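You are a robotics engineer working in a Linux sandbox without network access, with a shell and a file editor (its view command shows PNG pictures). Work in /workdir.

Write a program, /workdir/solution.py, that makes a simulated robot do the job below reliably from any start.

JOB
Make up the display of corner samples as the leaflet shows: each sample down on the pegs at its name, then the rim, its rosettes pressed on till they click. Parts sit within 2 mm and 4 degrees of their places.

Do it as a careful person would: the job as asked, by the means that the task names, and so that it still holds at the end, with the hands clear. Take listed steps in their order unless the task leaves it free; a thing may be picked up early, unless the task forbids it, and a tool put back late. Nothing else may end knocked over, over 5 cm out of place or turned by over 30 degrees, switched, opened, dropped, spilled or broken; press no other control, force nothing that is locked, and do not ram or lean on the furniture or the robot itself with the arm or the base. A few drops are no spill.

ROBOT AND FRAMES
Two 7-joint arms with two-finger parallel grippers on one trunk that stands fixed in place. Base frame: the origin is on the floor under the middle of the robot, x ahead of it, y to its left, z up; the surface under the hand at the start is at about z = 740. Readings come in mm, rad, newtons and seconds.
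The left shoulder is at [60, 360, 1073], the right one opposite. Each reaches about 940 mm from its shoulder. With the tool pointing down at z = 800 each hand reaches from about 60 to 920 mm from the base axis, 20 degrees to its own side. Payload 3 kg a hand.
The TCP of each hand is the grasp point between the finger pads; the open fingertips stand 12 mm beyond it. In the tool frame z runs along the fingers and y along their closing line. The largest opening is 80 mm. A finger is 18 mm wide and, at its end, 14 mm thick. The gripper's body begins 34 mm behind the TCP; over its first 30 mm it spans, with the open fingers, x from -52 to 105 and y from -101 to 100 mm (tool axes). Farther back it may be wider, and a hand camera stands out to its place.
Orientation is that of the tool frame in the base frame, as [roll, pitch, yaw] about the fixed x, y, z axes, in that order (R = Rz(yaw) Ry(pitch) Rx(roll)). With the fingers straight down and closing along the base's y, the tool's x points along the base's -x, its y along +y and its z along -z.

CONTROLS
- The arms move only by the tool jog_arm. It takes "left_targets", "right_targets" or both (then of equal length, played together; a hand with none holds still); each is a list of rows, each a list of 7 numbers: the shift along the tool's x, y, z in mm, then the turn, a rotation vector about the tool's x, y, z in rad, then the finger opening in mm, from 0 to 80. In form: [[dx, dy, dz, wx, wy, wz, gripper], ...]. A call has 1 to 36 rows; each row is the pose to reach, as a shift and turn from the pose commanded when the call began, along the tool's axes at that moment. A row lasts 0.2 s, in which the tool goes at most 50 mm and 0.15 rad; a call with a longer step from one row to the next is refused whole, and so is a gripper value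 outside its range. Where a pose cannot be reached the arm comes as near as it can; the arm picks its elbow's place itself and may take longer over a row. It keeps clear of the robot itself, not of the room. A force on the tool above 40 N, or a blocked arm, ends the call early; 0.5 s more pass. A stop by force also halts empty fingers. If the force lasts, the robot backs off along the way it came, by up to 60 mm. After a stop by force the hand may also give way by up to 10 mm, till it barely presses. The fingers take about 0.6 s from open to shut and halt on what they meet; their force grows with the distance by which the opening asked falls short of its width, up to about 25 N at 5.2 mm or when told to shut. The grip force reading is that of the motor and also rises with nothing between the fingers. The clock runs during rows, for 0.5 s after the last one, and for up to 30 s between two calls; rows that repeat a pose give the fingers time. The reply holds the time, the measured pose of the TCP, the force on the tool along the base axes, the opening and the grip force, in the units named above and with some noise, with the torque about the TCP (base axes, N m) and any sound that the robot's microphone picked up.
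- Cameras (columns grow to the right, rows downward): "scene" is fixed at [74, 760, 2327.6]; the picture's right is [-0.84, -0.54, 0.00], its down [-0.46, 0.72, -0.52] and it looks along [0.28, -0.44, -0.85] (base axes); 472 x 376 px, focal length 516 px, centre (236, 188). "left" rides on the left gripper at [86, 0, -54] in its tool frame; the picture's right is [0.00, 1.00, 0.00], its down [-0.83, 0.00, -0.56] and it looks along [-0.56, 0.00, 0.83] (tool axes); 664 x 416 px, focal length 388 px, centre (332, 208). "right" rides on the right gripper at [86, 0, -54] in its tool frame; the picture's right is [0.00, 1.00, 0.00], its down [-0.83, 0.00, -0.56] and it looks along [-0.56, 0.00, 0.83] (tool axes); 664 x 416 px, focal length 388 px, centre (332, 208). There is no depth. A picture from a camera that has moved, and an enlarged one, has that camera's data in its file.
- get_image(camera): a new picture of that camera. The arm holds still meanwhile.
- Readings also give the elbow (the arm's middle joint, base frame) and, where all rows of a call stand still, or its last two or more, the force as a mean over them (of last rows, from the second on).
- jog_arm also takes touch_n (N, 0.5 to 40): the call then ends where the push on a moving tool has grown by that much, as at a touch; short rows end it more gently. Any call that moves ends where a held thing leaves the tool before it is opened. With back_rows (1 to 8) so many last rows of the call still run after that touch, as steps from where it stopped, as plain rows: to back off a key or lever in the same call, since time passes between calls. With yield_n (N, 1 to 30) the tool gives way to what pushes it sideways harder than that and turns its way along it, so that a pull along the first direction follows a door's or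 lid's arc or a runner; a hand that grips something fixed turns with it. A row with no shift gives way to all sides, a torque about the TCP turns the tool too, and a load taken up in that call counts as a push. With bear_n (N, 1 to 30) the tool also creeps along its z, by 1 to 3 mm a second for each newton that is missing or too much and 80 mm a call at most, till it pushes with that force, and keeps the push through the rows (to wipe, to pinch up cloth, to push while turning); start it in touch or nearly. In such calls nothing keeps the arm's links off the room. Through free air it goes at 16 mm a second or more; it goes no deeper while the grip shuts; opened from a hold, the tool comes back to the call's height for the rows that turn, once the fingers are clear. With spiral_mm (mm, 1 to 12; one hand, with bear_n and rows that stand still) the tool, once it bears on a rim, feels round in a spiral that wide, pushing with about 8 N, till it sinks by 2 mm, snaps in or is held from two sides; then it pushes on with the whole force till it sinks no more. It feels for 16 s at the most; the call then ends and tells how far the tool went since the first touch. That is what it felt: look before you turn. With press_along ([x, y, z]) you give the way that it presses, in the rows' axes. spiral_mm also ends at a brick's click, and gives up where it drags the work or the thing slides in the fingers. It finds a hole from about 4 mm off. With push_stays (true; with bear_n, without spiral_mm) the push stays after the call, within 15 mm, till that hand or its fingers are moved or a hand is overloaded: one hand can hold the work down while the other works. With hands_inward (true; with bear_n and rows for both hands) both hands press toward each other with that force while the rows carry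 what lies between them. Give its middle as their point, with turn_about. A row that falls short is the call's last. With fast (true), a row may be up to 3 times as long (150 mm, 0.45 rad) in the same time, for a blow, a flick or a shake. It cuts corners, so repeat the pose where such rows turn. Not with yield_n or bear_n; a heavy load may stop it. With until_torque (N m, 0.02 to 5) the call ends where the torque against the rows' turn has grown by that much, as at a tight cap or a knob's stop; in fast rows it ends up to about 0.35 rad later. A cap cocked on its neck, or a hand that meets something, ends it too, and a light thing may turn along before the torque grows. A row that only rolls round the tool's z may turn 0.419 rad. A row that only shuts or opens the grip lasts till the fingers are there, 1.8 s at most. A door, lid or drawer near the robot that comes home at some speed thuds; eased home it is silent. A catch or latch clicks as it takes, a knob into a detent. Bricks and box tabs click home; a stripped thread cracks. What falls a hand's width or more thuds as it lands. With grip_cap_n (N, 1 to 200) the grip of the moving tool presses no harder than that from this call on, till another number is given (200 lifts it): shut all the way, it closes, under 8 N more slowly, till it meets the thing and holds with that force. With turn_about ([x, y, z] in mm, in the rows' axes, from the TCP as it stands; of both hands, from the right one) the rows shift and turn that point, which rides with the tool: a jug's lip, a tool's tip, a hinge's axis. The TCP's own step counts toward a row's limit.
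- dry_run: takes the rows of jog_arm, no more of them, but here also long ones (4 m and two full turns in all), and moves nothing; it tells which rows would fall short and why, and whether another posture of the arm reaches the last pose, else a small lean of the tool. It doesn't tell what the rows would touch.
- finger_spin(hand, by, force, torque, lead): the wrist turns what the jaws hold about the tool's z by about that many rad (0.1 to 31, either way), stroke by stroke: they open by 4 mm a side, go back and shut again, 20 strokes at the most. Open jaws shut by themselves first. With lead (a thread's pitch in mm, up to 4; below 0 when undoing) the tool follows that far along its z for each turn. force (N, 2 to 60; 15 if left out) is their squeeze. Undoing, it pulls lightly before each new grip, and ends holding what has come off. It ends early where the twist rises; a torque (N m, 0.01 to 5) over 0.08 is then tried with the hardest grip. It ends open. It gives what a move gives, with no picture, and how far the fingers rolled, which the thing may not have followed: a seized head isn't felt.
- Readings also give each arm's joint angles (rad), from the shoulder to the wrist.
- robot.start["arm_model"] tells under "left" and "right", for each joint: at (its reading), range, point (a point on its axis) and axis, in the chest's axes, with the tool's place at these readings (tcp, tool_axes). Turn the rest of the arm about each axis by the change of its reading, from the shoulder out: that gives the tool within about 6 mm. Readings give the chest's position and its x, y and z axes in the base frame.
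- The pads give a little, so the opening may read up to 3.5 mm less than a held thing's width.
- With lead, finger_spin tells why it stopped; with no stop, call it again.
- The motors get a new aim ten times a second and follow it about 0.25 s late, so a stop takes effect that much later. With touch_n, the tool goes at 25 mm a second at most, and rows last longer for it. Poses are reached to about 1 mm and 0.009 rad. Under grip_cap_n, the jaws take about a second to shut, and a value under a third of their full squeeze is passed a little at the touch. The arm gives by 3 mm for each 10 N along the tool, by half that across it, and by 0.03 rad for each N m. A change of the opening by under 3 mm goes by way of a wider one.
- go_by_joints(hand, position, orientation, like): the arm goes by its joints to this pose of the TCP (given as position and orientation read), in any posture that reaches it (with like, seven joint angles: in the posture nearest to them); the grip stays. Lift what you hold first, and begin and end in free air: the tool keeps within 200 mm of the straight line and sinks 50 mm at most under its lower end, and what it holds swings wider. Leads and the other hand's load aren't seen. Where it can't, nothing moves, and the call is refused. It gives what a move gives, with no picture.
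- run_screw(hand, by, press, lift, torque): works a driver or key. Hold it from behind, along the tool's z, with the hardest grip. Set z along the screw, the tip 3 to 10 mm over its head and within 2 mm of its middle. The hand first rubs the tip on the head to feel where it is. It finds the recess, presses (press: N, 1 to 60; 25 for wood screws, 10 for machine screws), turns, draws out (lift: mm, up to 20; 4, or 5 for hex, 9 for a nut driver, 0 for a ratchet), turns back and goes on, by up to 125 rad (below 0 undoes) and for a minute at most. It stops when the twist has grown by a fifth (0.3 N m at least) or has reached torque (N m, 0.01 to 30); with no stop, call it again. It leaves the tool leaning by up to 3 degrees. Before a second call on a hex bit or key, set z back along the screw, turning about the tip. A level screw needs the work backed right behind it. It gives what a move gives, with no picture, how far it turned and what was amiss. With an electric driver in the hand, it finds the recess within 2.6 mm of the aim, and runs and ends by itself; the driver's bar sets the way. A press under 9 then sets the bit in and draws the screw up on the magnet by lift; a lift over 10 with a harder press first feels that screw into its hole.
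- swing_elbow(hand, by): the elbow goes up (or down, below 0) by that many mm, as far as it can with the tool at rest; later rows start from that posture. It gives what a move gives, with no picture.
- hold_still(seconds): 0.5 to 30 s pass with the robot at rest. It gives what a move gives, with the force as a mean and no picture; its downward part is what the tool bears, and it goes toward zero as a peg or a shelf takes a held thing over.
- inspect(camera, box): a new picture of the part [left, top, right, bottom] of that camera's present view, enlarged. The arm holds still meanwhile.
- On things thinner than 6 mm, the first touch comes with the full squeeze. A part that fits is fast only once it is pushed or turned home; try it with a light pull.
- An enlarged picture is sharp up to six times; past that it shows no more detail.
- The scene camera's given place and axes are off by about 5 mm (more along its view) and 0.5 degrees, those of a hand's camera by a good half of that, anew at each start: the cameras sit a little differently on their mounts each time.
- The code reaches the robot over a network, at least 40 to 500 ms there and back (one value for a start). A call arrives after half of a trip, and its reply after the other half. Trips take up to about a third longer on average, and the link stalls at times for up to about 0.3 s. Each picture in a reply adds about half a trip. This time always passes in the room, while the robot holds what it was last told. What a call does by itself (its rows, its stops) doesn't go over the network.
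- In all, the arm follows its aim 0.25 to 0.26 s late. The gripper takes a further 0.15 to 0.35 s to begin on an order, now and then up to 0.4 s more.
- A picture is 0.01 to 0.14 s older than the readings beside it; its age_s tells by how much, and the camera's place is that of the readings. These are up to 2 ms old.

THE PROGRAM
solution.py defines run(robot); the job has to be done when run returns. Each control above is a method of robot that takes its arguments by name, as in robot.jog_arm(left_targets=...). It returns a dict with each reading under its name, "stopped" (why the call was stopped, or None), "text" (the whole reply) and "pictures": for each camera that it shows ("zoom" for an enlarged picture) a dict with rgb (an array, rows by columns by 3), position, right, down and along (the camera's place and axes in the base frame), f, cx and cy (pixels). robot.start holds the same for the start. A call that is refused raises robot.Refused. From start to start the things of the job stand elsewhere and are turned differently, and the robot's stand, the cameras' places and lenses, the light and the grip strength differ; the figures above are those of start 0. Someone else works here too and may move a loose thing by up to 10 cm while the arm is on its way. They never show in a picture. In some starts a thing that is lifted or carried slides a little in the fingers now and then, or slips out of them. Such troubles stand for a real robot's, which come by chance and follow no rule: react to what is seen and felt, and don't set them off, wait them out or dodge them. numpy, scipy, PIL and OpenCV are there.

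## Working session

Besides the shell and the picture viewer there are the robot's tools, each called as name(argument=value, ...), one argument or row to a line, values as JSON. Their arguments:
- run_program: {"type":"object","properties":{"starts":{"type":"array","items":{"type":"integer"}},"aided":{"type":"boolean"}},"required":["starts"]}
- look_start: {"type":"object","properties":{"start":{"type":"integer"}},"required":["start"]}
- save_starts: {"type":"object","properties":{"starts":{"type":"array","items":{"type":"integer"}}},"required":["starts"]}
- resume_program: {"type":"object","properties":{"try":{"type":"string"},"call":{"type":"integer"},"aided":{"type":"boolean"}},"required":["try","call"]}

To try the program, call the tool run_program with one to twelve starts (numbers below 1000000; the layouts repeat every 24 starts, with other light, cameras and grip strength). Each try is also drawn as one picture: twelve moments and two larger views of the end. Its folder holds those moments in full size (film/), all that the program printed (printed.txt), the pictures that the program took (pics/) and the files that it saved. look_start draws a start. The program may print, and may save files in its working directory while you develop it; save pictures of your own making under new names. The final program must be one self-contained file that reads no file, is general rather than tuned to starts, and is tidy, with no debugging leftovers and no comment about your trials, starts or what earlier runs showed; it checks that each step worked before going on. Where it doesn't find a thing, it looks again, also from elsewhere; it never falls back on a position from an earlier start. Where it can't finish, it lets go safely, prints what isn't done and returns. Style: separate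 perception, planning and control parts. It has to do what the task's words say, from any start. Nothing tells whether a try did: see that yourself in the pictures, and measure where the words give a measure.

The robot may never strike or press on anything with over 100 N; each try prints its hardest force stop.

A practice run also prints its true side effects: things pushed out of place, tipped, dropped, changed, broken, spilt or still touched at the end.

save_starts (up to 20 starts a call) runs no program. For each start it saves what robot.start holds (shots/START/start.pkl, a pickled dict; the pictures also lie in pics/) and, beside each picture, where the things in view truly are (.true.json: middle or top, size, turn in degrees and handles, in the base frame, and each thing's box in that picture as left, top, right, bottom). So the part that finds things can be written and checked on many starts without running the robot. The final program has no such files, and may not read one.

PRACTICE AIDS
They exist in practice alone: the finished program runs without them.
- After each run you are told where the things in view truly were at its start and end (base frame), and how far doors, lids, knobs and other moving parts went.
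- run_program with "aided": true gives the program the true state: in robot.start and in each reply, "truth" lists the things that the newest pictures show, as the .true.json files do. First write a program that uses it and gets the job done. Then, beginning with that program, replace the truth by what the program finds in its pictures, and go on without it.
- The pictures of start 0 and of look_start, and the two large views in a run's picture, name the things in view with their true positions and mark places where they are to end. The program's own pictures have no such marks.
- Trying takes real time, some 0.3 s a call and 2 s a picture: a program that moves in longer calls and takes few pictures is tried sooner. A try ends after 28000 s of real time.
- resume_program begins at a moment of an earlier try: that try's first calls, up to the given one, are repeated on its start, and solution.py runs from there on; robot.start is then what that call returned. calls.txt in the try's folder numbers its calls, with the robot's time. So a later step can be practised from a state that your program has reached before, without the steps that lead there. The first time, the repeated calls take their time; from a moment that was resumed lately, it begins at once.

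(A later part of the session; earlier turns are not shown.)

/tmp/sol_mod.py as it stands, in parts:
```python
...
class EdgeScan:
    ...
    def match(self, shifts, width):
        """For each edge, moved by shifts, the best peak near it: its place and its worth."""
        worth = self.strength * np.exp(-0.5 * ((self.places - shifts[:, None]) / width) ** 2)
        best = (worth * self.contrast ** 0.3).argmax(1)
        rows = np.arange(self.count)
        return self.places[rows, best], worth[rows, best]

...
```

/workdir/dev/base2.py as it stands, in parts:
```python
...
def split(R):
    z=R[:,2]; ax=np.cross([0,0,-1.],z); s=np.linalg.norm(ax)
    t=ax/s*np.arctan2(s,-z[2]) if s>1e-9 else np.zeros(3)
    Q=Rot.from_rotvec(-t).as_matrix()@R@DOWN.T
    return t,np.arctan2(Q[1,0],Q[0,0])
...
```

```bash
cd /workdir; cat src/35_scene.py; cat dev/dbg.py; cat dev/ed.py dev/mk.sh dev/tr.sh dev/mv.sh
```

```text
# ======================================================================================
# Perception: the scene
# ======================================================================================

@dataclass(eq=False)
class Part:
    name: str
    pose: np.ndarray = None      # None while its place is unknown
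    place: int = None            # which of its places on the board it sits in

    @property
    def shape(self):
        return SHAPES[self.name]

    @property
    def middle(self):
        return apply(self.pose, self.shape.middle)

    def distance(self, points):
        """From its top to the nearest of these points."""
        return cdist(points, apply(self.pose, self.shape.skin)).min()

    def corners(self, margin=0.0):
        return [apply(self.pose, box_corners(b, margin)) for b in self.shape.boxes]


def title(part):
    return {"sample": f"the {part.name} sample", "rosette": "a rosette"}.get(kind_of(part.name), f"a {part.name} rail")


def strongest_step(points, values, frame, span, width):
    """The straight line, nearly across the frame's x, beyond which the values rise most.

    Gives the rise, and a frame on the line whose x points beyond it.
    """
    best = (0.0, None)
    edges = np.arange(span[0] - width, span[1] + width + 1)
    for angle in np.arange(-8, 8.1, 0.5) * DEG:
        turned = frame @ pose(turn=angle * UP)
        x = (points - turned[:3, 3]) @ turned[:3, 0]
        count, total = (np.r_[0, np.histogram(x, edges, weights=w)[0].cumsum()] for w in (None, values))
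        means = (total[width:] - total[:-width]) / (count[width:] - count[:-width] + 30 * width)
        rise = means[width:] - means[:-width]
        if rise.max() > best[0]:
            best = (rise.max(), turned @ pose((span[0] + rise.argmax(), 0, 0)))
    return best


class Scene:
    """What is known of the table and the things on it."""

    TALL = 1500.0

    def __init__(self, board):
        self.board = board
        self.table = board[2, 3] - BOARD_THICKNESS
        self.parts = [Part(name) for name in KIT]
        self.grid = Grid(board[:2, 3] - (560, 800), board[:2, 3] + (420, 800), 1.0)
        self.floor = np.full(self.grid.shape, np.inf, np.float32)   # lowest height seen, over the table
        self.ground = np.full(self.grid.shape, self.table + TRAY_HEIGHT, np.float32)
        self.fixed = np.zeros(self.grid.shape, np.float32)          # leaflet and walls
        self.fluff = np.zeros(self.grid.shape, np.float32)          # cloth that gives way
        self.leaflet = self.table_colour = None

    def known(self, without=()):
        return [part for part in self.parts if part.pose is not None and part not in without]

    def missing(self):
        return [part for part in self.parts if part.pose is None]

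    def hulls_round(self, name, where, without=()):
        """The hulls of the parts that lie near enough to hide some of this one."""
        own = apply(where, SHAPES[name].skin[::5])
        return [planes for part in self.known(without) if part.distance(own) < 48
                for planes in world_hulls(part.shape, part.pose)]

    def beyond_board(self, point):
        return (np.abs(apply(inverse(self.board), point)[:2]) - BOARD.boxes[0, 3:5]).max()

    def levels_at(self, point):
        """The heights at which something may lie flat there."""
        beyond = self.beyond_board(point)
        on_board = [self.board[2, 3] + h for h in (0, PEG_HEIGHT, RAIL_HEIGHT, 20)] if beyond < 10 else []
        return on_board + ([self.table, self.table + TRAY_HEIGHT] if beyond > -10 else [])

    def lies_evenly(self, shape, where, without):
        """Whether the table or a tray has been seen all round that pose, and no other part lies there."""
        rim = np.vstack([surface_points([b * [1, 1, 0, 1, 1, 0] + [0, 0, 0, 5, 5, 0]], 5) for b in shape.boxes])
        floor = self.floor[tuple(self.cells(apply(where, rim)))]
        floor = floor[np.isfinite(floor)]
        return (tilt_of(where) < 0.01 and len(floor) > len(rim) / 5
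                and np.mean(abs(self.table + floor - where[2, 3]) < 2) > 0.9
                and not any(covered_share(shape, where, part.shape, part.pose) for part in self.known(without)))

    # ---- the board

    def seat(self, name, place):
        return self.board @ seats_of(name)[place]

    def free_places(self, name):
        return sorted(set(range(len(seats_of(name)))) - {part.place for part in self.parts if part.name == name})

    def follow_board(self, views, point, hulls=()):
        """Measures the board again round the point, for it lies loose. Gives how it has moved.

        A change no larger than the pictures' error counts for little.
        """
        seated = [part for part in self.parts if part.place is not None]
        shape = assembly([(BOARD, np.eye(4)), (SLAB, np.eye(4))]
                         + [(part.shape, seats_of(part.name)[part.place]) for part in seated
                            if any(view.sees(apply(part.pose, part.shape.skin)).any() for view in views)])
        frame = pose(point)
        fit = fit_shape(shape, self.board, views, [3, 3, 0, 0, 0, 0.008], hulls, frame)
        if fit.quality < 0.55:
            wider = fit_shape(shape, self.board, views, [14, 14, 0, 0, 0, 0.05], hulls, frame)
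            fit = wider if wider.quality > fit.quality + 0.08 else fit
        if fit.quality < 0.45 or fit.seen < 250:
            return np.eye(4)
        change = inverse(frame) @ fit.pose @ inverse(self.board) @ frame
        change = np.r_[change[:2, 3], 0, yaw_of(change)]
        change = frame @ flat_pose(*change * soften(np.linalg.norm(change * [1, 1, 0, 100]), 1.3)) @ inverse(frame)
        self.board = change @ self.board
        for part in seated:
            part.pose = self.seat(part.name, part.place)
        return change

    # ---- the parts

    def check(self, part, where, views):
        """The fit of the part close round that pose. None where the views show no such part there."""
        hulls = self.hulls_round(part.name, where, [part])
        turn = 0 if part.name == "rosette" else 2.5 / part.shape.points[:, 0].max()
        fit = fit_shape(part.shape, where, views, [3, 3, 0, 0, 0, turn], hulls)
        colour = skin_colour(part.shape, fit.pose, views, hulls)
        there = fit.quality > LEAST_QUALITY - 0.1 and colour is not None
        return fit if there and colour_miss(part.name, colour) < MOST_MISS else None

    def on_other_levels(self, shape, where, view, levels):
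        """The flat poses on those levels at which the view would show the shape in the same spot."""
        top = apply(where, shape.middle * [1, 1, 1.5])
        ray = (top - view.eye) / (top - view.eye)[2]
        flat = pose(top, yaw_of(where) * UP) @ pose(-shape.middle * [1, 1, 1.5])
        return [pose(ray * (z - flat[2, 3])) @ flat for z in levels]

    def refit(self, part, views, slack):
        """Measures a loose part again. Tells whether it is still there, and is what it was taken for.

        It takes two views to tell on which level it lies.
        """
        showing = best_views(part.shape, part.pose, views)
        if not showing:
            return False
        levels = sorted(self.levels_at(part.middle), key=lambda z: abs(z - part.pose[2, 3]))
        guesses = [part.pose] * int(tilt_of(part.pose) > 0.02)
        guesses += self.on_other_levels(part.shape, part.pose, showing[0], levels[:3 if showing[1:] else 1])
        alike = {other.name: other for other in self.parts
                 if other.place is None and kind_of(other.name) == kind_of(part.name)}
        misfits = self.misfits(sorted(alike), guesses, views, slack, [part])
        if not misfits:
            return False
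        name = min(misfits, key=lambda name: misfits[name][1] - 1.5 * (name == part.name))
        if name == part.name:
            part.pose = misfits[name][0]
        elif misfits[name][1] < MOST_COST:
            part.pose, alike[name].pose = alike[name].pose, misfits[name][0]
        return name == part.name

    def update(self, views):
        """Measures the loose parts in these views, forgets those that are gone, and seeks missing ones."""
        for part in self.known():
            if part.place is not None or part.pose is None:
                continue
            before, points = part.pose, apply(part.pose, part.shape.skin)
            showing = [view for view in best_views(part.shape, part.pose, views)
                       if view.sees(points).mean() > 0.7 and np.linalg.norm(view.eye - part.middle) < 450]
            if showing and not self.refit(part, showing, 4.0) and part.pose is before:
                part.pose = None
        self.search(views)
        self.read_floor(views)

    def is_taken(self, kind, where):
        """Whether a known part, the board's own pattern or the leaflet accounts for that outline."""
        shape = SHAPES["black" if kind == "sample" else kind]
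        others = [(part.shape, part.pose, 0.3) for part in self.known()
                  if where[2, 3] < part.pose[2, 3] + 12]
        if kind != "rosette":
            others += [(SHAPES[name], self.board @ seat, 0.7)
                       for name in set(KIT) - {"rosette"} for seat in seats_of(name)]
        feet = apply(inverse(self.board) @ where, shape.skin * [1, 1, 0])
        sunk = (feet[:, 2] < -5) & (np.abs(feet[:, :2]) < BOARD.boxes[0, 3:5] - 2).all(1)
        return (sunk.mean() > 0.1 or self.fixed[tuple(self.cells(feet.mean(0) + self.board[:3, 3]))] > self.table + 5
                or any(covered_share(shape, where, *other[:2]) > other[2] for other in others))

    def misfits(self, names, guesses, views, slack, without=()):
        """Fits one thing. Gives its pose and its misfit under each name that might be its own."""
        shape = SHAPES[names[0]]
        views, hulls = best_views(shape, guesses[0], views), self.hulls_round(names[0], guesses[0], without)
        colour = skin_colour(shape, guesses[0], views, hulls)
        if colour is None:
            return {}
        likeliest = min(names, key=lambda name: colour_miss(name, colour))
        first = resting_fit(likeliest, guesses, views, hulls, slack,
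                            lambda where: self.lies_evenly(shape, where, without))
        colour = skin_colour(shape, first.pose, views, hulls)
        if colour is None or first.quality < LEAST_QUALITY - 0.1:
            return {}
        doubt = LEAN_DOUBT * (tilt_of(first.pose) > 0.01)
        fits = {name: fit_shape(SHAPES[name], first.pose, views, [1, 1, 0, 0, 0, 0.01], hulls)
                for name in names if colour_miss(name, colour) < MOST_MISS}
        return {name: (fit.pose, colour_miss(name, colour) - 12 * (fit.quality - doubt))
                for name, fit in fits.items() if fit.quality - doubt > LEAST_QUALITY}

    def sightings(self, kind, hints, views, count):
        """The misfits of the things at the best hints."""
        names = sorted({part.name for part in self.missing() if kind_of(part.name) == kind})
        shape, tried, found = SHAPES[names[0]], [], []
        for _, where, view in sorted(hints, key=lambda hint: -hint[0]):
            guesses = self.on_other_levels(shape, raised(where, -1.5 * shape.middle[2]), view,
                                           self.levels_at(apply(where, shape.middle)))
            guesses = [guess for guess in guesses if not self.is_taken(kind, guess)]
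            if not guesses or any(covered_share(shape, where, shape, other) > 0.75 for other in tried):
                continue
            tried.append(where)
            found.append({name: entry for name, entry in self.misfits(names, guesses, views, 6.0).items()
                          if not self.is_taken(kind, entry[0])})
            if len(tried) == count:
                break
        return [names for names in found if names]

    def search(self, views):
        """Looks for the missing parts in these views."""
        z = self.table + 18
        kinds = [kind for kind in (*OUTLINES, "rosette")
                 if any(kind_of(part.name) == kind for part in self.missing())]
        hints = [(*hint, view) for view in views for hint in
                 outline_hints(view, [kind for kind in kinds if kind in OUTLINES], z)
                 + (rosette_hints(view, z) if "rosette" in kinds else [])]
        for group in (["sample"], ["short", "long"], ["rosette"]):
            found = []
            for kind in set(group) & set(kinds):
                own = [(score, where, view) for score, what, where, view in hints if what == kind]
                count = sum(kind_of(part.name) == kind for part in self.missing())
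                found += self.sightings(kind, own, views, count + 7)
            self.name_sightings([part for part in self.missing() if kind_of(part.name) in group], found)

    def name_sightings(self, wanted, found):
        """Gives each wanted part the sighting that suits it, no two in the same spot."""
        kept = []
        for names in sorted(found, key=lambda names: min(cost for _, cost in names.values())):
            name = min(names, key=lambda n: names[n][1])
            shape, where = SHAPES[name], names[name][0]
            if all(covered_share(shape, where, *other[:2]) < 0.3 for other in kept):
                kept.append((shape, where, names))
        costs = np.array([[names.get(part.name, (None, 0))[1] for *_, names in kept] for part in wanted])
        for i, j in zip(*linear_sum_assignment(np.minimum(costs, 0).reshape(len(wanted), len(kept)))):
            if costs[i, j] < MOST_COST:
                wanted[i].pose = kept[j][2][wanted[i].name][0]

    # ---- the table, the leaflet and the walls

    def cells(self, points):
        index = np.rint(self.grid.index(points)).astype(int)
        return np.moveaxis(np.clip(index, 0, np.array(self.grid.shape) - 1), -1, 0)

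    def table_samples(self, views):
        """Points on the table's level and what the views show there."""
        points, values = [], []
        for view in views:
            grid = grid_under(view, self.table, 1.7)
            seen, valid = top_view(view, grid, self.table)
            points.append(grid.points(self.table)[valid])
            values.append(seen[valid])
        return np.vstack(points), np.vstack(values)

    def find_surroundings(self, views):
        """The table's colour in front of the board, the leaflet behind it, and walls beside it."""
        points, values = self.table_samples(views)
        x, y, _ = apply(inverse(self.board), points).T
        self.table_colour = np.median(values[(x < -165) & (x > -260) & (abs(y) < 250)], axis=0)
        values = values - self.table_colour
        cells = self.grid.points(self.table)
        behind = (x > POST_X) & (abs(y) < 2 * POST_Y)
        paper = (values[:, 1:].sum(1) > 0.1) & (warmth(values) < 0.3) & (values[:, 0] > -0.2)
        middle = behind & (abs(y) < POST_Y)
        rise, foot = strongest_step(points[middle], paper[middle] * 1.0, self.board, (165, 380), 10)
        if rise > 0.25:
            depth, along, _ = apply(inverse(foot), points[behind & paper]).T
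            along = along[(depth > 2) & (depth < 10)]
            centre = max(range(-120, 120, 2), key=lambda c: (abs(along - c) < LEAFLET_WIDTH / 2).sum())
            self.leaflet = foot @ pose((0, centre, -BOARD_THICKNESS))
            for spread in ([12, 40, 0, 0, 0, 0.06], [3, 6, 0, 0, 0, 0.02]):
                self.leaflet = fit_shape(LEAFLET, self.leaflet, views, spread).pose
            depth, along, _ = np.moveaxis(apply(inverse(self.leaflet), cells), -1, 0)
            height = np.minimum(depth / np.tan(LEAFLET_LEAN), LEAFLET_HEIGHT * np.cos(LEAFLET_LEAN))
            self.fixed[:] = np.where((depth > 0) & (abs(along) < LEAFLET_WIDTH / 2 + 1),
                                     self.table + height, 0)
        plain = (np.abs(values[:, 1:]).max(1) < 0.15) & (x < POST_X + 100)
        for side in (1, -1):
            outer = plain & (side * y > 2 * POST_Y)
            rise, foot = strongest_step(points[outer], -warmth(values[outer]),
                                        self.board @ pose(turn=side * np.pi / 2 * UP), (450, 750), 20)
            if rise < 0.02:
                continue
            beyond = apply(inverse(foot), points)[:, 0]
            if np.median(warmth(values[(beyond > 0) & (beyond < 20)])) < -0.02:
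                self.fixed[apply(inverse(foot), cells)[..., 0] > 0] = self.TALL
        self.fixed[-1] = self.TALL

    def read_floor(self, views):
        """Notes where the views show bare table, a tray, or something blue that may stand tall.

        A spot is bare if the table shows at it, or behind the point a tray's height above it.
        """
        covers = [corners for part in self.known() for corners in part.corners(2.0)]
        for view in views:
            under = grid_under(view, self.table, 1.0)
            low, high = self.cells(under.low), self.cells(under.low + under.shape)
            window = Grid(self.grid.low + low, self.grid.low + high, 1.0)
            floor = self.floor[low[0]:low[0] + window.shape[0], low[1]:low[1] + window.shape[1]]
            for level in (0, TRAY_HEIGHT - 1):
                values, valid = top_view(view, window, self.table + level, covers)
                values -= self.table_colour
                bare = (abs(warmth(values) + 0.04) < 0.2) & (abs(values[..., 1:].sum(2)) < 0.14)
                blue = cv2.morphologyEx(np.uint8(warmth(values) < -0.3), cv2.MORPH_OPEN, np.ones((15, 15)))
                height = np.where(cv2.medianBlur(np.uint8(bare), 3), 0, np.where(blue, self.TALL, TRAY_HEIGHT))
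                np.minimum(floor, height, out=floor, where=valid, casting="unsafe")
        apart, nearest = distance_transform_edt(np.isinf(self.floor), return_indices=True)
        floor = np.where(apart < 25, self.floor[tuple(nearest)], TRAY_HEIGHT)
        heap = binary_fill_holes(cv2.morphologyEx(np.uint8(floor == self.TALL), cv2.MORPH_CLOSE, np.ones((15, 15))))
        self.fluff = heap * np.minimum(6 + 0.4 * cv2.distanceTransform(np.uint8(heap), cv2.DIST_L2, 5), 40)
        self.ground = np.float32(self.table + np.where(heap, self.fluff, floor))

    def mark_taken(self, shape, where):
        """Notes that something unknown lies under that shape."""
        for b in shape.boxes:
            for layer, base in ((self.floor, 0), (self.ground, self.table)):
                self.grid.fill(layer, apply(where, box_corners(b)), base + TRAY_HEIGHT)

    def heights(self, without=(), firm=False):
        """The height of the topmost thing at each cell of the grid; firm: of what doesn't give way."""
        heights = self.ground + (0 if firm else self.fluff)
        for part in self.known():
            if part.pose[2, 3] < self.table + 2:
                for corners in part.corners(0.5):
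                    self.grid.fill(heights, corners, self.table)
        heights = cv2.morphologyEx(heights, cv2.MORPH_OPEN, np.ones((9, 9)))     # specks are shade
        solids = [apply(self.board, box_corners(b)) for b in BOARD.boxes]
        solids += [corners for part in self.known(without) for corners in part.corners()]
        for corners in sorted(solids, key=lambda corners: corners[:, 2].max()):
            self.grid.fill(heights, corners, corners[:, 2].max())
        return np.maximum(heights, self.fixed)




# ---- development logging (not part of the solution)
import pickle,time,traceback
np.set_printoptions(precision=1,suppress=True,linewidth=200)
TC=[0]; _G=open('moves.txt','w'); _F=open('trace.txt','w'); LOG=[]; _N=[0]; JOB=[]
def tr(*a): print(f'[{_N[0]}]',*a,file=_F,flush=True)
_call=Link.call
def call(self,control,**k):
    t0=time.time()
    try: r=_call(self,control,**k)
    except Exception as e: _N[0]+=1; tr('   !! refused',control,e,k if control!='jog_arm' else ''); raise
    _N[0]+=1; TC[0]+=time.time()-t0
    if 'time_s' in r and 'left_position' in r: print(_N[0],r['time_s'],control,r.get('stopped'),*[(s,r[s+'_position'],r[s+'_joint angles'],r[s+'_contact_force'],r[s+'_finger_gap']) for s in SIDES if s+'_targets' in k or k.get('hand')==s],r.get('heard',''),file=_G,flush=True)
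    x={a:b for a,b in r.items() if not a.startswith(('left_','right_','chest','time','truth','pictures','text','stopped','stops so','left joints','right joints','hardest'))}
    if (r.get('stopped') and 'as much as was asked' not in r['stopped']) or (x and control=='jog_arm' and not all('stopped' in a for a in x)): tr('   !!',r.get('time_s'),r.get('stopped'),x)
    return r
Link.call=call
_look=Arm.look
def look(self,zoom=None):
    v=_look(self,zoom); v.n=len(LOG)
    LOG.append((f'{_N[0]}',self.side,dict(jpg=cv2.imencode('.png',v.rgb.astype(np.uint8))[1],position=v.stated[:3,3],right=v.stated[:3,0],down=v.stated[:3,1],along=v.stated[:3,2],f=v.f,cx=v.centre[0],cy=v.centre[1]),dict(gap=v.gap,cam=self.camera.__dict__))); return v
Arm.look=look
def ps(m): return 'None' if m is None else f'{m[:3,3]} y{yaw_of(m)/DEG:.1f} t{tilt_of(m)/DEG:.1f}'
def delta(a,b,shape):
    return f'{apply(b,shape.middle)-apply(a,shape.middle)} r{turn_of(inverse(a)@b)/DEG}'
def wrap(cls,name,after,before=None):
    f=getattr(cls,name)
    def g(self,*a,**k):
        b=before(self,*a,**k) if before else None
        r=f(self,*a,**k); after(self,r,b,*a,**k); return r
    setattr(cls,name,g)
def state(job): return dict(board=job.scene.board,parts=[(p.name,p.pose,p.place) for p in job.scene.parts],cams={s:a.camera.__dict__ for s,a in job.arms.items()},floor=cv2.imencode('.png',np.uint16(np.minimum(job.scene.floor,2000)))[1],leaflet=getattr(job.scene,'leaflet',None),low=flat_pose(*job.scene.grid.low+(560,800),job.scene.table+BOARD_THICKNESS,0),fixed=cv2.imencode('.png',np.uint16(job.scene.fixed*10))[1],colour=job.scene.table_colour)
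STATES={}
def snap(job): STATES[_N[0]]=state(job)
wrap(Job,'survey',lambda s,r,b:(tr('board',ps(s.scene.board),'leaf',ps(inverse(s.scene.board)@s.scene.leaflet),'missing',[p.name for p in s.scene.missing()],[(p.name,p.middle,round(tilt_of(p.pose)/DEG)) for p in s.scene.known() if p.name=='rosette' or tilt_of(p.pose)>.01]),snap(s)),lambda s:JOB.append(s))
wrap(Job,'find_missing',lambda s,r,b,*a:(b or a) and tr('find_missing',a,b,'->',[(p.name,ps(p.pose)) for p in s.scene.parts if p.name in b or p.pose is None],'pic',len(LOG)),lambda s,*a:[p.name for p in s.scene.missing()])
wrap(Scene,'refit',lambda s,r,b,p,v,sl:tr('  refit',p.name,r,delta(b,p.pose,p.shape) if r else '',f'q{Q[0]:.2f}','pics',[w.n for w in v]),lambda s,p,v,sl:p.pose)
Q=[0]; _rf=resting_fit
def resting_fit(*a):
    f=_rf(*a); Q[0]=f.quality; return f
wrap(Job,'take',lambda s,r,b,arm,m:tr('  took gap',arm.gap,'twist',round(arm.reach.twist(arm.pose)/DEG),'q7',round(-arm.reading('joint angles')[6]/DEG),'elbow',arm.reading('elbow').round()),lambda s,arm,m:tr('MOVE',m.part.name,arm.side,ps(m.part.pose),'spot',m.pick.hold.spot[:2,3],'lean',round(np.linalg.norm(tool_lean(m.pick.tool))/DEG),'open',m.pick.opening,'off',(inverse(m.pick.stance)@m.pick.tool-m.pick.hold.tool)[1:3,3],f'c{m.pick.cost:.1f} spare{arm.reach.spare(m.pick.tool):.0f}','->',m.place,ps(m.target),'t',s.link.readings['time_s']))
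_fs=fit_shape; FQ=[]
def fit_shape(*a,**k):
    f=_fs(*a,**k); FQ.append(round(float(f.quality),2)); del FQ[:-2]; return f
wrap(Job,'fit_in_hand',lambda s,r,b,arm,v:tr('  inhand',r,'d',apply(inverse(b@arm.load.hold.spot)@arm.load.where@arm.load.hold.spot,(0,0,10))-(0,0,10),'r',(turn_of(inverse(b@arm.load.hold.spot)@arm.load.where@arm.load.hold.spot)/DEG).round(2).tolist(),FQ,'pic',len(LOG)-1),lambda s,arm,v:arm.load.where)
wrap(Job,'lower',lambda s,r,b,arm,m:tr('  lowered',round(r,1),'F',arm.reading('contact_force'),'xy',(arm.pose@arm.load.where-m.target)[:2,3],'al',AL[-1]))
wrap(Job,'snap_on',lambda s,r,b,arm,h:tr('  snap',r,(arm.pose-b)[:3,3]+h*UP,'F',arm.reading('contact_force')),lambda s,arm,h:arm.pose)
_chk=Scene.check; CH=[None]
def check(self,part,where,views):
    f=_chk(self,part,where,views); CH[0]=(f and (delta(where,f.pose,part.shape),round(float(f.quality),2)),FQ[-1],[v.n for v in views]); return f
Scene.check=check
wrap(Job,'sits',lambda s,r,b,p,*a:tr('  sits',p.name,r,CH[0]))
wrap(Scene,'follow_board',lambda s,r,b,v,p,*a:tr('  board',(apply(r,p)-p)[:2],round(yaw_of(r)*1000,1),FQ[-1]))
wrap(Job,'review',lambda s,r,b:snap(s),lambda s:tr('REVIEW'))
wrap(Arm,'align',lambda s,r,b,*a:AL.append((_N[0]-b,round(float(r),2))),lambda s,*a:_N[0]); AL=[]
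wrap(Job,'press',lambda s,r,b,p,f:tr('  press',p,round(r,1)))
wrap(Arm,'feel_in',lambda s,r,b,f:tr('  feel_in',(s.pose-b)[:3,3],s.link.readings['stopped'][30:90] if s.link.readings['stopped'] else None),lambda s,f:s.pose)
wrap(Job,'install',lambda s,r,b,p:snap(s))
wrap(Job,'recover',lambda *a:0,lambda s,t:(tr('RECOVER',t),snap(s)))
_run=run
def run(robot):
    t0=time.time()
    try: _run(robot)
    except Exception: traceback.print_exc(file=_F); raise
    finally:
        tr('END real',round(time.time()-t0),'in calls',round(TC[0]),'cpu',round(time.process_time())); pickle.dump(LOG,open('log.pkl','wb')); pickle.dump(STATES,open('states.pkl','wb'))
def sub(f,a,b):
    f='/workdir/src/'+f
    s=open(f).read(); assert s.count(a)==1,(f,s.count(a),a); open(f,'w').write(s.replace(a,b))
def between(f,a,b,new):
    f='/workdir/src/'+f
    s=open(f).read(); i=s.index(a); j=s.index(b,i) if b else len(s); open(f,'w').write(s[:i]+new+s[j:])
#!/bin/bash
cd /workdir; cat src/[0-9]*.py "$@" > solution.py; python3 -m py_compile solution.py
#!/bin/bash
# tr.sh run from to : compact trace
awk -v a=$2 -v b=$3 '{n=substr($1,2)+0} n>=a&&n<=b' /workdir/runs/$1/trace.txt | sed -E 's/ +/ /g; s/\[ /[/g; s/; the commanded pose is now the measured one//; s/np.float64//g; s/array//g; s/-0\.( |\])/0\1/g; s/ t0.0//g' | cut -c1-${4:-200}
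#!/bin/bash
# mv.sh run from to : compact moves
awk -v a=$2 -v b=$3 '$1>=a&&$1<=b' /workdir/runs/$1/moves.txt | sed -E 's/; the commanded pose[^(]*\(/ (/; s/stopped in row/row/; s/\((left|right) hand\): the force on the tool//; s/, \[[-0-9., ]{30,}\]//; s/jog_arm/jog/; s/go_by_joints/gj/; s/None //; s/,//g; s/as much as was asked//' | cut -c1-150
```

```bash
cd /workdir; cat src/20_fit.py; cat dev/restore.py dev/scene_of.py; ls runs | tail -12
```

```text
# ======================================================================================
# Perception: pictures and the fit of a shape's edges to them
# ======================================================================================

# Log colour to (brightness, red against green, blue against green).
OPPONENT = np.array([[1 / 3, 1 / 3, 1 / 3], [1, -1, 0], [0, -1, 1]], np.float32)


def warmth(values):
    return values[..., 1] - values[..., 2]


def stated_camera(picture):
    """The camera's pose as the picture gives it: x right, y down, z along the view."""
    u, _, v = np.linalg.svd(np.stack([picture[k] for k in ("right", "down", "along")], 1))
    m = np.eye(4)
    m[:3, :3], m[:3, 3] = u @ v, picture["position"]
    return m


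@dataclass
class Camera:
    """What is known of one hand's camera."""
    mount: np.ndarray                                                # stated pose on the tool
    shift: np.ndarray = field(default_factory=lambda: np.zeros(3))   # error of its stated place
    error: np.ndarray = field(default_factory=lambda: np.eye(4))     # true pose in the stated one
    white: np.ndarray = field(default_factory=lambda: np.full(3, 120.0))   # how it shows the felt


class View:
    """One picture from a hand's camera."""

    def __init__(self, picture, camera, gap):
        self.rgb = np.asarray(picture["rgb"], np.float32)
        self.camera, self.gap = camera, gap
        self.stated = stated_camera(picture)
        self.f = picture["f"]
        self.centre = np.array([picture["cx"], picture["cy"]], float)
        self.size = np.array(self.rgb.shape[1::-1], float)
        self.blurred = {}
        self.update()

    def update(self):
        """Takes over the camera's present calibration."""
        stated = pose(-self.camera.shift) @ self.stated
        self.pose = stated @ self.camera.error
        self.tool = stated @ inverse(self.camera.mount)
        self.eye = self.pose[:3, 3]
        self.fingers = [moved_planes(self.tool, hull_planes(box_corners(b, 1)))
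                        for b in finger_boxes(self.gap)]

    def project(self, points):
        local = (points - self.eye) @ self.pose[:3, :3]
        return self.centre + self.f * local[..., :2] / np.maximum(local[..., 2:], 1.0)

    def in_frame(self, pixels, margin=2):
        return ((pixels > margin) & (pixels < self.size - margin)).all(-1)

    def rays(self, pixels):
        local = np.concatenate([(pixels - self.centre) / self.f, np.ones_like(pixels[..., :1])], -1)
        return local @ self.pose[:3, :3].T

    def on_level(self, pixels, z):
        rays = self.rays(np.asarray(pixels, float))
        return self.eye + rays * ((z - self.eye[2]) / np.minimum(rays[..., 2:], -1e-3))

    def hidden(self, points, hulls=()):
        """Which points lie behind the fingers or these hulls."""
        hidden = np.zeros(len(points), bool)
        for planes in [*self.fingers, *hulls]:
            near = points @ planes[:, :3].T + planes[:, 3] + 0.15
            far = planes[:, :3] @ self.eye + planes[:, 3] + 0.15
            with np.errstate(divide="ignore", invalid="ignore"):
                cut = near / (near - far)
            enter = np.where(near > 0, np.where(far > 0, np.inf, cut), 0).max(1)
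            leave = np.where((near <= 0) & (far > 0), cut, 1).min(1)
            hidden |= enter < leave
        return hidden

    def sees(self, points, hulls=()):
        seen = self.in_frame(self.project(points))
        seen[seen] = ~self.hidden(points[seen], hulls)
        return seen

    def features(self, blur):
        """Brightness and two colour differences on a log scale, zero on the board's felt."""
        key = (round(blur, 1), tuple(self.camera.white))
        if key not in self.blurred:
            rgb = cv2.GaussianBlur(self.rgb, (0, 0), key[0]) * (120 / self.camera.white).astype("f")
            self.blurred[key] = np.log((rgb + 12) / 132) @ OPPONENT.T
        return self.blurred[key]

    def read(self, pixels, blur=0.7):
        """The features at these pixels."""
        grid = (pixels.reshape(len(pixels), -1, 2) - 0.5).astype(np.float32)
        values = cv2.remap(self.features(blur), grid, None, cv2.INTER_LINEAR,
                           borderMode=cv2.BORDER_REPLICATE)
        return values.reshape(*pixels.shape[:-1], 3)


def world_hulls(shape, where):
    return [moved_planes(where, planes) for planes in shape.hulls]


class EdgeScan:
    """A shape's visible edges in one view, and the picture's edges found across each of them."""

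    STEPS = 20

    def __init__(self, view, shape, where, hulls, reach):
        """reach: how far to search to either side, in mm at the shape."""
        points = apply(where, shape.points)
        normals = shape.normals @ where[:3, :3].T
        facing = np.einsum("nij,nj->ni", normals, unit(view.eye - points))
        outline = facing.prod(1) < 0
        keep = outline | (shape.sharp & (facing > 0).all(1))
        lifted = points + 0.1 * normals.sum(1)
        keep[keep] = view.sees(lifted[keep], [*hulls, *world_hulls(shape, where)])
        self.view, self.count = view, keep.sum()
        self.local, self.points, self.outline = shape.points[keep], points[keep], outline[keep]
        if not self.count:
            return
        self.pixels = view.project(self.points)
        along = view.project(self.points + 0.5 * shape.tangents[keep] @ where[:3, :3].T) - self.pixels
        self.scale = view.f / ((self.points - view.eye) @ view.pose[:3, 2])
        foreshortening = np.minimum(2 * np.linalg.norm(along, axis=1) / self.scale, 1)
        self.weight = shape.weights[keep] * foreshortening * np.where(self.outline, 1, 0.5)
        along = unit(along)
        self.across = along[:, ::-1] * [-1, 1]
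        self.step = max(0.5, reach * np.median(self.scale) / self.STEPS)
        self.offsets = np.arange(-self.STEPS, self.STEPS + 1) * self.step
        spread = np.clip(0.3 * shape.lengths[keep] * foreshortening * self.scale, 0.3, 5)
        self.find_peaks(along * spread[:, None])

    def find_peaks(self, aside):
        span = np.arange(-self.STEPS - 3, self.STEPS + 4) * self.step
        line = self.pixels[:, None] + self.across[:, None] * span[None, :, None]
        blur = max(0.7, round(self.step * 1.6) / 2)
        values = sum(self.view.read(line + k * aside[:, None], blur) for k in (-1, 0, 1)) / 3
        change = np.linalg.norm((values[:, 4:] - values[:, :-4]) * [1, 1.3, 1.3], axis=2)
        before, middle, after = change[:, :-2], change[:, 1:-1], change[:, 2:]
        peak = (middle > before) & (middle >= after) & self.view.in_frame(line[:, 3:-3], 1)
        bend = np.minimum(before - 2 * middle + after, -1e-6)
        self.places = self.offsets + self.step * np.clip(0.5 * (before - after) / bend, -0.5, 0.5)
        self.strength = peak * middle ** 2 / (middle ** 2 + 0.07 ** 2)
        self.contrast = middle

    def shift_rate(self):
        """Pixels across each edge for each mm that its point moves along the base's axes."""
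        axes = self.view.pose[:3, :3]
        slope = ((self.pixels - self.view.centre) / self.view.f * self.across).sum(1)
        return self.scale[:, None] * (self.across @ axes[:, :2].T - slope[:, None] * axes[:, 2])

    def jacobian(self, frame):
        """The same for a shift and a turn in that frame."""
        rate = self.shift_rate() @ frame[:3, :3]
        return np.c_[rate, np.cross(apply(inverse(frame), self.points), rate)]

    def match(self, shifts, width):
        """For each edge, moved by shifts, the best peak near it: its place and its worth."""
        worth = self.strength * np.exp(-0.5 * ((self.places - shifts[:, None]) / width) ** 2)
        best = (worth * self.contrast ** 0.3).argmax(1)
        rows = np.arange(self.count)
        return self.places[rows, best], worth[rows, best]

    def worth_table(self, width):
        kernel = np.exp(-0.5 * ((self.offsets[:, None] - self.offsets) / width) ** 2).astype("f")
        return (self.strength[:, :, None].astype("f") * kernel).max(1)


@dataclass
class Fit:
    pose: np.ndarray
    quality: float = 0.0      # share of the visible edges that the pictures confirm
    seen: float = 0.0         # length of the visible edges


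def scan_views(shape, where, views, hulls, reach):
    scans = [EdgeScan(view, shape, where, hulls, reach) for view in views]
    return [scan for scan in scans if scan.count >= 4]


def search_step(scans, frame, spread, rng):
    """The best of many trial moves, drawn ever closer round the best so far."""
    tables = [(s.jacobian(frame) / s.step, s.worth_table(1.6 * s.step), s.weight) for s in scans]
    best, width = np.zeros((1, 6)), spread
    for count in (1500, 500, 300):
        trials = best[rng.integers(len(best), size=count)] + rng.uniform(-1, 1, (count, 6)) * width
        trials = np.vstack([best, trials])
        score = 0
        for rate, table, weight in tables:
            index = np.rint(trials @ rate.T + EdgeScan.STEPS).astype(int)
            inside = (index >= 0) & (index < table.shape[1])
            score = score + (table[np.arange(len(table)), index * inside] * inside) @ weight
        score = score * (1 - 0.01 * ((trials / spread) ** 2).sum(1))
        best, width = trials[np.argsort(-score)[:8]], width / 3
    return best[0]


def solve_step(scans, frame, drift, prior, width):
    """Reweighted least squares on the nearest peaks. width: their tolerance in mm."""
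    rates = [s.jacobian(frame) for s in scans]
    move = np.zeros(6)
    for _ in range(6):
        normal, right = np.diag(prior ** -2.0), -drift * prior ** -2.0
        for scan, rate in zip(scans, rates):
            tolerance = max(0.8, width * np.median(scan.scale))
            places, worth = scan.match(rate @ move, tolerance)
            weight = worth * scan.weight / 10 / (0.3 ** 2 + (0.15 * scan.scale) ** 2)
            normal += rate.T @ (rate * weight[:, None])
            right += rate.T @ (places * weight)
        move = np.linalg.solve(normal, right)
    return move


def edge_quality(scans):
    """The share of the edges that the pictures confirm, and their length."""
    total = sum(s.weight.sum() for s in scans)
    confirmed = sum(s.match(np.zeros(s.count), max(0.8, 0.4 * np.median(s.scale)))[1] @ s.weight
                    for s in scans)
    return confirmed / max(total, 1e-6), total


def fit_shape(shape, guess, views, spread, hulls=(), frame=None):
    """The pose near the guess at which the shape's edges lie on those of the pictures.

    spread: how far off the guess may be, as three shifts and three turns in frame
    (by default the base's axes at the shape's middle).
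    """
    spread = np.maximum(np.asarray(spread, float), 1e-4)
    if frame is None:
        frame = pose(apply(guess, shape.middle))
    lever = np.abs(apply(inverse(frame) @ guess, shape.points)).max(0)
    sweep = spread[3:] * np.hypot(lever[[1, 0, 0]], lever[[2, 2, 1]])
    reach = max(spread[:3].max(), sweep.max())
    rng = np.random.default_rng(0)
    drift, where = np.zeros(6), guess
    stages = [(1.0, None)] * int(reach > 1) + [(2.5 / reach, None)] * int(reach > 6)
    for share, width in stages + [(0, 0.7), (0, 0.4), (0, 0.3)]:
        scans = scan_views(shape, where, views, hulls, max(2.0, 1.5 * reach * share))
        if not scans:
            return Fit(guess)
        if width is None:
            drift = drift + search_step(scans, frame, spread * share, rng)
        else:
            drift = drift + solve_step(scans, frame, drift, spread / 2, width)
        where = frame @ pose(drift[:3], drift[3:]) @ inverse(frame) @ guess
    return Fit(where, *edge_quality(scan_views(shape, where, views, hulls, 2.0)))


def skin_colour(shape, where, views, hulls=()):
    """The median features of a shape's top, or None if it is out of sight."""
    points = apply(where, shape.skin + 0.3 * UP)
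    values = [view.read(view.project(points[seen])[:, None])[:, 0] for view in views
              for seen in [view.sees(points, hulls)] if seen.sum() > 5]
    return np.median(np.vstack(values), axis=0) if values else None


# restore.py RUN N -> /tmp/rest.py : dev-only code that restores the job's state of that call
from scene_of import *
import base64,zlib
r,n=sys.argv[1],int(sys.argv[2]); st=states(r); k=max(k for k in st if k<=n); s=st[k]; print('states at',list(st),'using',k)
ST=pickle.load(open('/workdir/shots/0/start.pkl','rb')); pic={h:{a:b for a,b in ST['pictures'][h].items() if a!='rgb'} for h in SIDES}
if 'fixed' not in s: s['fixed']=cv2.imencode('.png',np.uint16(scene_of(r).fixed*10))[1]; s['low']=st[min(st)]['board']
blob=base64.b64encode(zlib.compress(pickle.dumps((s,{**{a:b for a,b in ST.items() if a not in('truth','text')},'pictures':pic})))).decode()
open('/tmp/rest.py','w').write(f'''
import base64,zlib
_S,_R=pickle.loads(zlib.decompress(base64.b64decode("{blob}")))
def _init(self,robot,_i=Link.__init__):
    _i(self,robot); self.readings=dict(_R)
Link.__init__=_init
def survey(self):
    self.link.call("hold_still",seconds=0.5); _N[0]+={n}
    for h,a in self.arms.items(): a.camera.__dict__.update(_S['cams'][h]); a.opening=float(np.clip(a.gap,0,80))
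    sc=self.scene=Scene(_S['low']); sc.board=_S['board']; sc.leaflet=_S['leaflet']; sc.walls=[]; sc.table_colour=_S['colour']
    for p,(_,w,pl) in zip(sc.parts,_S['parts']): p.pose,p.place=w,pl
    sc.floor=cv2.imdecode(_S['floor'],-1).astype(np.float32); sc.floor[sc.floor>=2000]=np.inf; sc.read_floor([])
    sc.fixed=cv2.imdecode(_S['fixed'],-1).astype(np.float32)/10
    self.planner=Planner(sc,{{h:a.reach for h,a in self.arms.items()}})
    self.active=min(SIDES,key=lambda h:self.arms[h].pose[2,3]); JOB.append(self); snap(self)
Job.survey=survey
''')
from lib import *
RUN={1:'019_start1',3:'019_start3',8:'019_start8',9:'022_start9',10:'022_start10',11:'022_start11',12:'022_start12',13:'023_start13',14:'023_start14',15:'023_start15',17:'023_start17',23:'023_start23'}
def states(r): return pickle.load(open(f'/workdir/runs/{r}/states.pkl','rb'))
def scene_of(r):
    V=views(r); st=states(r); b=st[min(st)]['board']; W=[V[i] for i in (1,5,6,7,8,12,13,14)]
    sc=Scene(b); sc.find_surroundings(W); sc.update(W); return sc
def scene_at(r,n,base=None):
    st=states(r); k=max(k for k in st if k<=n); s=st[k]
    sc=base or scene_of(r); sc.board=s['board']
    for p,(_,w,pl) in zip(sc.parts,s['parts']): p.pose,p.place=w,pl
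    sc.floor=cv2.imdecode(s['floor'],-1).astype(np.float32); sc.floor[sc.floor>=2000]=np.inf; sc.read_floor([]); return sc
if __name__=='__main__':
  for s in map(int,sys.argv[1:]):
    sc=scene_of(RUN[s]); pickle.dump(sc,open(f'/tmp/sc{s}.pkl','wb')); print(s,[p.name for p in sc.missing()],flush=True)
033_start24
033_start27
033_start35
033_start41
034_start35
035_start35
036_start35
037_start35
038_start24
038_start40
038_start42
038_start44
```

```bash
cd /workdir; grep -n '!!' runs/038_start40/trace.txt | cut -c1-220 | head -30; cat > dev/q3.py <<'EOF'
import re,glob,ast,numpy as np,sys
# list the jogs in which the elbow (q3) drifted by much
for f in sorted(glob.glob('/workdir/runs/03[2-9]*/moves.txt')+glob.glob('/workdir/runs/0[4-9]*/moves.txt')):
    last={}
    for line in open(f):
        m=re.match(r"(\d+) ([\d.]+) (\w+) (.*?) \('(\w+)', (\[.*?\]), (\[.*?\]), (\[.*?\]), ([\d.-]+)\)",line)
        if not m: continue
        n,t,c,st,s,p,q,F,g=m.groups(); p=np.array(ast.literal_eval(p)); q=np.array(ast.literal_eval(q))
        if s in last and c=='jog_arm' and abs(q[2]-last[s][1][2])>0.15:
            print(f.split('/')[3],n,s,'d',round(np.linalg.norm(p-last[s][0])),p.round(),last[s][1].round(2),'->',q.round(2),st[:40] if st!='None' else '')
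        last[s]=(p,q)
EOF
python3 dev/q3.py | sed -E 's/ +/ /g; s/\[ /[/g' | cut -c1-200
```

```text
15:[93]    !! 202.6 stopped in row 7 (right hand): the held thing left the tool; the commanded pose is now the measured one {}
44:[149]    !! 337.5 None {'the right tool went since the first touch': [-4.6, 1.7, -0.3]}
72:[223]    !! 490.3 stopped (right hand): the held thing left the tool; the commanded pose is now the measured one {}
114:[318]    !! 696.5 None {'the right tool went since the first touch': [-5.0, -7.3, 0.1]}
125:[341]    !! 739.0 stopped in row 4 (left hand): it sank and bears again, or is held from two sides; the commanded pose is now the measured one {'the left tool went since the first touch': [0.1, 0.2, -5.0]}
134:[358]    !! 773.8 stopped in row 4 (left hand): it sank and bears again, or is held from two sides; the commanded pose is now the measured one {'the left tool went since the first touch': [-1.6, 0.5, -0.1]}
145:[379]    !! 821.5 stopped in row 4 (left hand): it sank and bears again, or is held from two sides; the commanded pose is now the measured one {'the left tool went since the first touch': [-4.1, 2.4, 0.0]}
158:[406]    !! 871.1 stopped in row 4 (right hand): it sank and bears again, or is held from two sides; the commanded pose is now the measured one {'the right tool went since the first touch': [-0.9, -0.2, -5.7]}
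206:[510]    !! 1071.8 stopped in row 4 (right hand): the force on the tool passed its limit at 40 N (the readings are from after the stop); the commanded pose is now the measured one {'the right tool went since the firs
219:[542]    !! 1135.8 stopped in row 4 (right hand): it sank and bears again, or is held from two sides; the commanded pose is now the measured one {'the right tool went since the first touch': [-1.5, -1.0, -6.7]}
237:[596]    !! 1249.7 stopped in row 4 (right hand): it sank and bears again, or is held from two sides; the commanded pose is now the measured one {'the right tool went since the first touch': [-2.5, 0.0, -6.8]}
239:[597]    !! 1253.9 stopped in row 4 (right hand): it sank and bears again, or is held from two sides; the commanded pose is now the measured one {'the right tool went since the first touch': [0.8, 0.2, -6.5]}
252:[628]    !! 1327.7 None {'heard': 'snap'}
261:[653]    !! 1378.3 stopped in row 4 (right hand): it sank and bears again, or is held from two sides; the commanded pose is now the measured one {'the right tool went since the first touch': [-0.3, 0.4, -0.9], 'heard
275:[692]    !! 1470.6 stopped (right hand): the held thing left the tool; the commanded pose is now the measured one {}
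285:[715]    !! 1512.6 None {'heard': 'snap'}
300:[763]    !! 1606.1 None {'heard': 'snap'}
033_start35 661 right d 167 [620. -561. 798.] [-0.3 0.85 0. 1.31 0. 0.98 1.02] -> [-0.52 0.56 0.15 2.15 -0.24 0.27 0.1 ] 
033_start35 670 right d 256 [525. -318. 814.] [-0.53 0.52 0.17 2.17 -0.21 0.3 0.08] -> [0.04 0.28 0. 2.58 -0.41 0.12 0.72] 
033_start35 733 right d 109 [835. -381. 815.] [-0.03 1.26 0.07 0.88 0.8 0.57 1.83] -> [-0.23 0.92 0.23 1.49 1.01 0.4 1.43] 
033_start35 780 left d 110 [828. 249. 827.] [0.13 1.24 0.08 0.91 1.1 0.54 1.56] -> [-0.08 0.91 0.24 1.49 1.34 0.46 1.13] 
038_start24 657 right d 61 [705. -352. 869.] [-0.01 0.67 0.03 1.66 -0.11 0.71 -2.92] -> [-1.03 1. 1.17 1.94 -1.35 0.89 -2.24] stopped in row 6 (right hand): the arm w
038_start24 659 right d 4 [592. -343. 869.] [-0.02 0.25 0.03 2.44 -0.26 0.21 -2.79] -> [-1.25 0.74 1.22 2.34 -1.38 0.68 -2.08] stopped in row 2 (right hand): the arm w
038_start24 669 right d 100 [486. -345. 922.] [-1.36 0.59 1.15 2.64 -2.61 0.52 -1.05] -> [-1.99 0.28 1.83 2.66 -2.36 0.19 -1.08] 
038_start40 557 right d 209 [614. -586. 802.] [-0.23 0.94 -0.05 1.23 -0.21 0.81 0.98] -> [-0.93 0.63 0.5 2.11 -0.12 0.35 -0.2 ] 
038_start40 564 right d 185 [434. -542. 814.] [-0.97 0.61 0.53 2.12 -0.12 0.38 -0.19] -> [-1.65 0.46 1.01 2.58 -0.54 0.48 -1.73] 
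038_start40 566 right d 31 [433. -542. 783.] [-1.65 0.46 1.01 2.58 -0.54 0.48 -1.73] -> [-1.53 0.54 0.86 2.56 -0.62 0.42 -1.69] 
038_start40 569 right d 57 [432. -542. 815.] [-1.44 0.59 0.74 2.53 -0.7 0.37 -1.65] -> [-1.67 0.46 1.03 2.59 -0.51 0.48 -1.76] 
038_start40 737 left d 111 [811. 199. 825.] [0.21 1.22 0.07 0.96 1. 0.49 1.69] -> [-0.01 0.88 0.26 1.54 1.26 0.35 1.23] 
```

```bash
cd /workdir; dev/tr.sh 038_start40 470 600 190; dev/mv.sh 038_start40 500 515;  dev/mv.sh 038_start40 552 572
```

```text
[470] refit short True [0. 0.3 0. ] r[0 0. 0.] q0.76 pics [105, 106]
[473] refit short True [0. 0 0.] r[0. 0. 0] q0.75 pics [107, 105, 106]
[473] MOVE short left [664.6 259. 750.4] y0.1 spot [0. 0.] lean 0 open 38 off [0 0] c0.0 spare99 -> None [440.6 -17. 739.4] y-90.0 t 996.1
[477] took gap 21.5 twist -9 q7 -9 elbow [297. 319. 1292.]
[479] inhand True d [0. -0.2 -1.9] r [0.0, -0.02, 0.08] [0.97, 0.97] pic 108
[488] refit short True [0.2 -0.3 0. ] r[0. 0. 0.] q0.82 pics [109, 110]
[491] refit short True [0. 0 0.] r[0 0. 0.] q0.81 pics [111, 109, 110]
[491] MOVE short right [441.5 -16.9 739.4] y-90.1 spot [-65.5 0. ] lean 0 open 38 off [0. 0] c0.9 spare66 -> 1 [645.6 -289.3 753.9] y1.0 t 1028.9
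[495] took gap 21.3 twist 52 q7 54 elbow [199. -258. 1350.]
[497] inhand True d [0 -0.4 -0.2] r [-0.0, 0.8, 0.27] [0.9, 0.63] pic 112
[497] board [0. 0.] 0.0 0.64
[503] lowered 18.0 F [-0.6 -0.9 -0.7] xy [-0.5 1.3] al (5, 1.73)
[510] !! 1071.8 stopped in row 4 (right hand): the force on the tool passed its limit at 40 N (the readings are from after the stop) {'the right tool went since the first touch': [-1.3, 1.2,
[510] feel_in [-0.9 1.4 -3.4] the force on the tool passed its limit at 40 N (the reading
[511] press [535.6 -291.3 767.9] 1.0
[515] press [755.5 -287.3 767.9] 1.0
[519] board [0 0.1] -0.1 0.56
[519] sits short True (('[-1. 0.3 0. ] r[0 0 0]', 0.7), 0.7, [113, 114])
[523] refit long True [-0.7 0.2 0. ] r[0. 0 -0.1] q0.55 pics [115, 116]
[526] refit long True [0. 0 0] r[0. 0. 0.] q0.56 pics [117, 115, 116]
[526] MOVE long right [679.9 -491.4 750.4] y-0.0 spot [20.5 0. ] lean 0 open 38 off [0. 0] c0.1 spare100 -> 1 [501.5 -120.8 753.9] y91.0 t 1102.7
[530] took gap 21.6 twist 12 q7 12 elbow [315. -411. 1266.]
[532] inhand True d [0. -0.4 -3.4] r [-0.0, -2.05, 0.08] [0.95, 0.95] pic 118
[532] board [-0.1 0.1] -0.3 0.52
[535] lowered 4.9 F [0.2 0.3 -0.8] xy [0.1 0.9] al (2, 0.23)
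[542] !! 1135.8 stopped in row 4 (right hand): it sank and bears again, or is held from two sides {'the right tool went since the first touch': [-1.5, -1.0, -6.7]}
[542] feel_in [-1.3 -1.1 -6.5] it sank and bears again, or is held from two sides; the com
[543] press [498.9 19.2 767.9] 1.1
[548] press [503.9 -260.7 767.9] 1.0
[552] board [0. 0.] 0.1 0.58
[552] sits long True (('[-0.2 0.7 0. ] r[0. 0. -0.1]', 0.54), 0.54, [119, 120])
[556] refit long True [-0.5 0.2 0.9] r[-0.2 -0.1 -0.1] q0.82 pics [121, 122]
[559] refit long True [0 0 0] r[0 0. 0] q0.81 pics [123, 121, 122]
[559] MOVE long right [704.5 -599.3 746. ] y167.6 t32.1 spot [-90. 0.] lean 16 open 41 off [3.1 -0.6] c8.0 spare37 -> None [433.3 -452. 739.4] y90.0 t 1173.5
[563] took gap 21.5 twist 42 q7 11 elbow [229. -535. 1288.]
[565] inhand True d [0. -0.4 -2.5] r [0.01, 1.49, 0.29] [0.88, 0.87] pic 124
[573] refit long True [0. 0.5 0. ] r[0. 0 -0.2] q0.80 pics [125, 126]
[576] refit long True [0.1 0. 0. ] r[0. 0. 0.] q0.78 pics [127, 125, 126]
[576] MOVE long right [432.8 -452.2 739.4] y90.0 spot [-24.9 0. ] lean 0 open 38 off [0 0.] c0.1 spare49 -> 0 [783.4 -115.6 753.9] y91.0 t 1209.9
[580] took gap 21.5 twist 107 q7 107 elbow [186. -399. 1370.]
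[582] inhand True d [0. -0.4 -0.2] r [0.0, -0.27, 0.25] [0.96, 0.96] pic 128
[582] board [0.1 0.1] 0.1 0.65
[588] lowered 7.9 F [1.6 0.7 1. ] xy [1.3 0 ] al (5, 1.46)
[596] !! 1249.7 stopped in row 4 (right hand): it sank and bears again, or is held from two sides {'the right tool went since the first touch': [-2.5, 0.0, -6.8]}
[596] feel_in [-2.6 0.2 -6.9] it sank and bears again, or is held from two sides; the com
[597] !! 1253.9 stopped in row 4 (right hand): it sank and bears again, or is held from two sides {'the right tool went since the first touch': [0.8, 0.2, -6.5]}
[597] feel_in [1.1 0.3 -6.5] it sank and bears again, or is held from two sides; the com
[598] press [786. -255.6 767.9] 0.8
500 1045.2 jog ('right' [579.5 -289.9 795.2] [0.5 1.2 -0.8] 21.3) 
501 1046.6 jog ('right' [579.6 -289.9 794.9] [0.2 -0.6 -0.3] 21.3) 
502 1048.0 jog ('right' [580.7 -289.2 794.7] [-0.5 0.8 0.3] 21.3) 
503 1049.4 jog row 3  changed by  ('right' [579.7 -289.0 787.9] [-0.6 -0.9 -0.7] 21.3) 
504 1051.0 jog ('right' [580.9 -289.4 788.0] [0.0 0.4 -0.1] 35.4) 
505 1053.2 jog ('right' [579.1 -289.6 831.5] [-0.2 0.7 0.3] 35.4) 
506 1054.5 gj ('right' [535.0 -291.4 821.2] [0.5 0.3 0.0] 35.4) 
507 1056.2 jog ('right' [535.5 -291.3 821.3] [1.0 -1.0 0.2] 0.0) 
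508 1057.8 jog ('right' [535.9 -290.2 804.1] [-0.5 -0.2 0.8] 0.0) 
509 1060.2 jog row 8  changed by  ('right' [535.6 -291.7 783.8] [-2.8 -0.3 5.7] 0.0) 
510 1071.8 jog row 4  passed its limit at 40 N (the readings are from after the stop) ('right' [534.7 -290.3 780.4] [-0.3 -0.3 2.0] 0.0) 
511 1074.0 jog ('right' [533.4 -288.9 822.0] [-0.3 0.4 -0.4] 0.0) 
512 1076.5 gj ('right' [755.7 -287.6 821.1] [-0.9 0.9 1.1] 0.0) 
513 1078.1 jog ('right' [755.7 -287.3 803.1] [0.6 0.5 -0.2] 0.0) 
514 1080.7 jog ('right' [756.9 -286.8 780.4] [0.0 0.0 3.8] 0.0) 
515 1082.9 jog ('right' [756.6 -288.0 817.7] [0.0 0.8 0.0] 0.0) 
553 1160.9 gj ('right' [569.6 -575.4 870.9] [0.0 -0.1 -0.6] 0.1) 
555 1164.8 gj ('right' [816.3 -588.7 858.1] [0.1 -0.3 0.2] 0.1) 
557 1171.7 jog ('right' [614.5 -585.6 802.2] [-0.4 0.7 0.4] 0.1) 
558 1173.5 jog ('right' [614.6 -585.5 802.1] [-0.6 0.6 0.1] 41.0) 
560 1175.9 jog ('right' [615.1 -585.8 784.5] [0.2 0.0 -0.3] 41.0) 
561 1178.3 jog ('right' [615.7 -584.5 761.9] [-0.8 -0.4 0.0] 41.0) 
562 1179.9 jog ('right' [615.7 -584.4 761.8] [0.2 0.2 -0.6] 21.5) 
563 1182.3 jog ('right' [614.6 -584.4 813.7] [0.1 -0.3 -0.7] 21.5) 
564 1187.3 jog ('right' [434.5 -542.4 814.4] [0.4 -0.3 -1.9] 21.5) 
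566 1189.6 jog ('right' [433.1 -542.5 783.1] [0.4 -0.3 -1.2] 21.5) 
567 1192.4 jog row 8  changed by  ('right' [432.5 -542.8 757.9] [-0.2 -0.7 -0.2] 21.5) 
568 1194.0 jog ('right' [432.5 -542.8 757.9] [0.2 -0.3 -0.1] 36.2) 
569 1196.4 jog ('right' [431.9 -542.0 815.0] [0.5 -0.6 0.4] 36.2) 
570 1199.4 gj ('right' [430.5 -590.0 867.8] [-0.1 0.1 -0.6] 36.2) 
572 1204.1 gj ('right' [434.9 -310.8 867.3] [0.0 0.3 -0.7] 36.2) 
```

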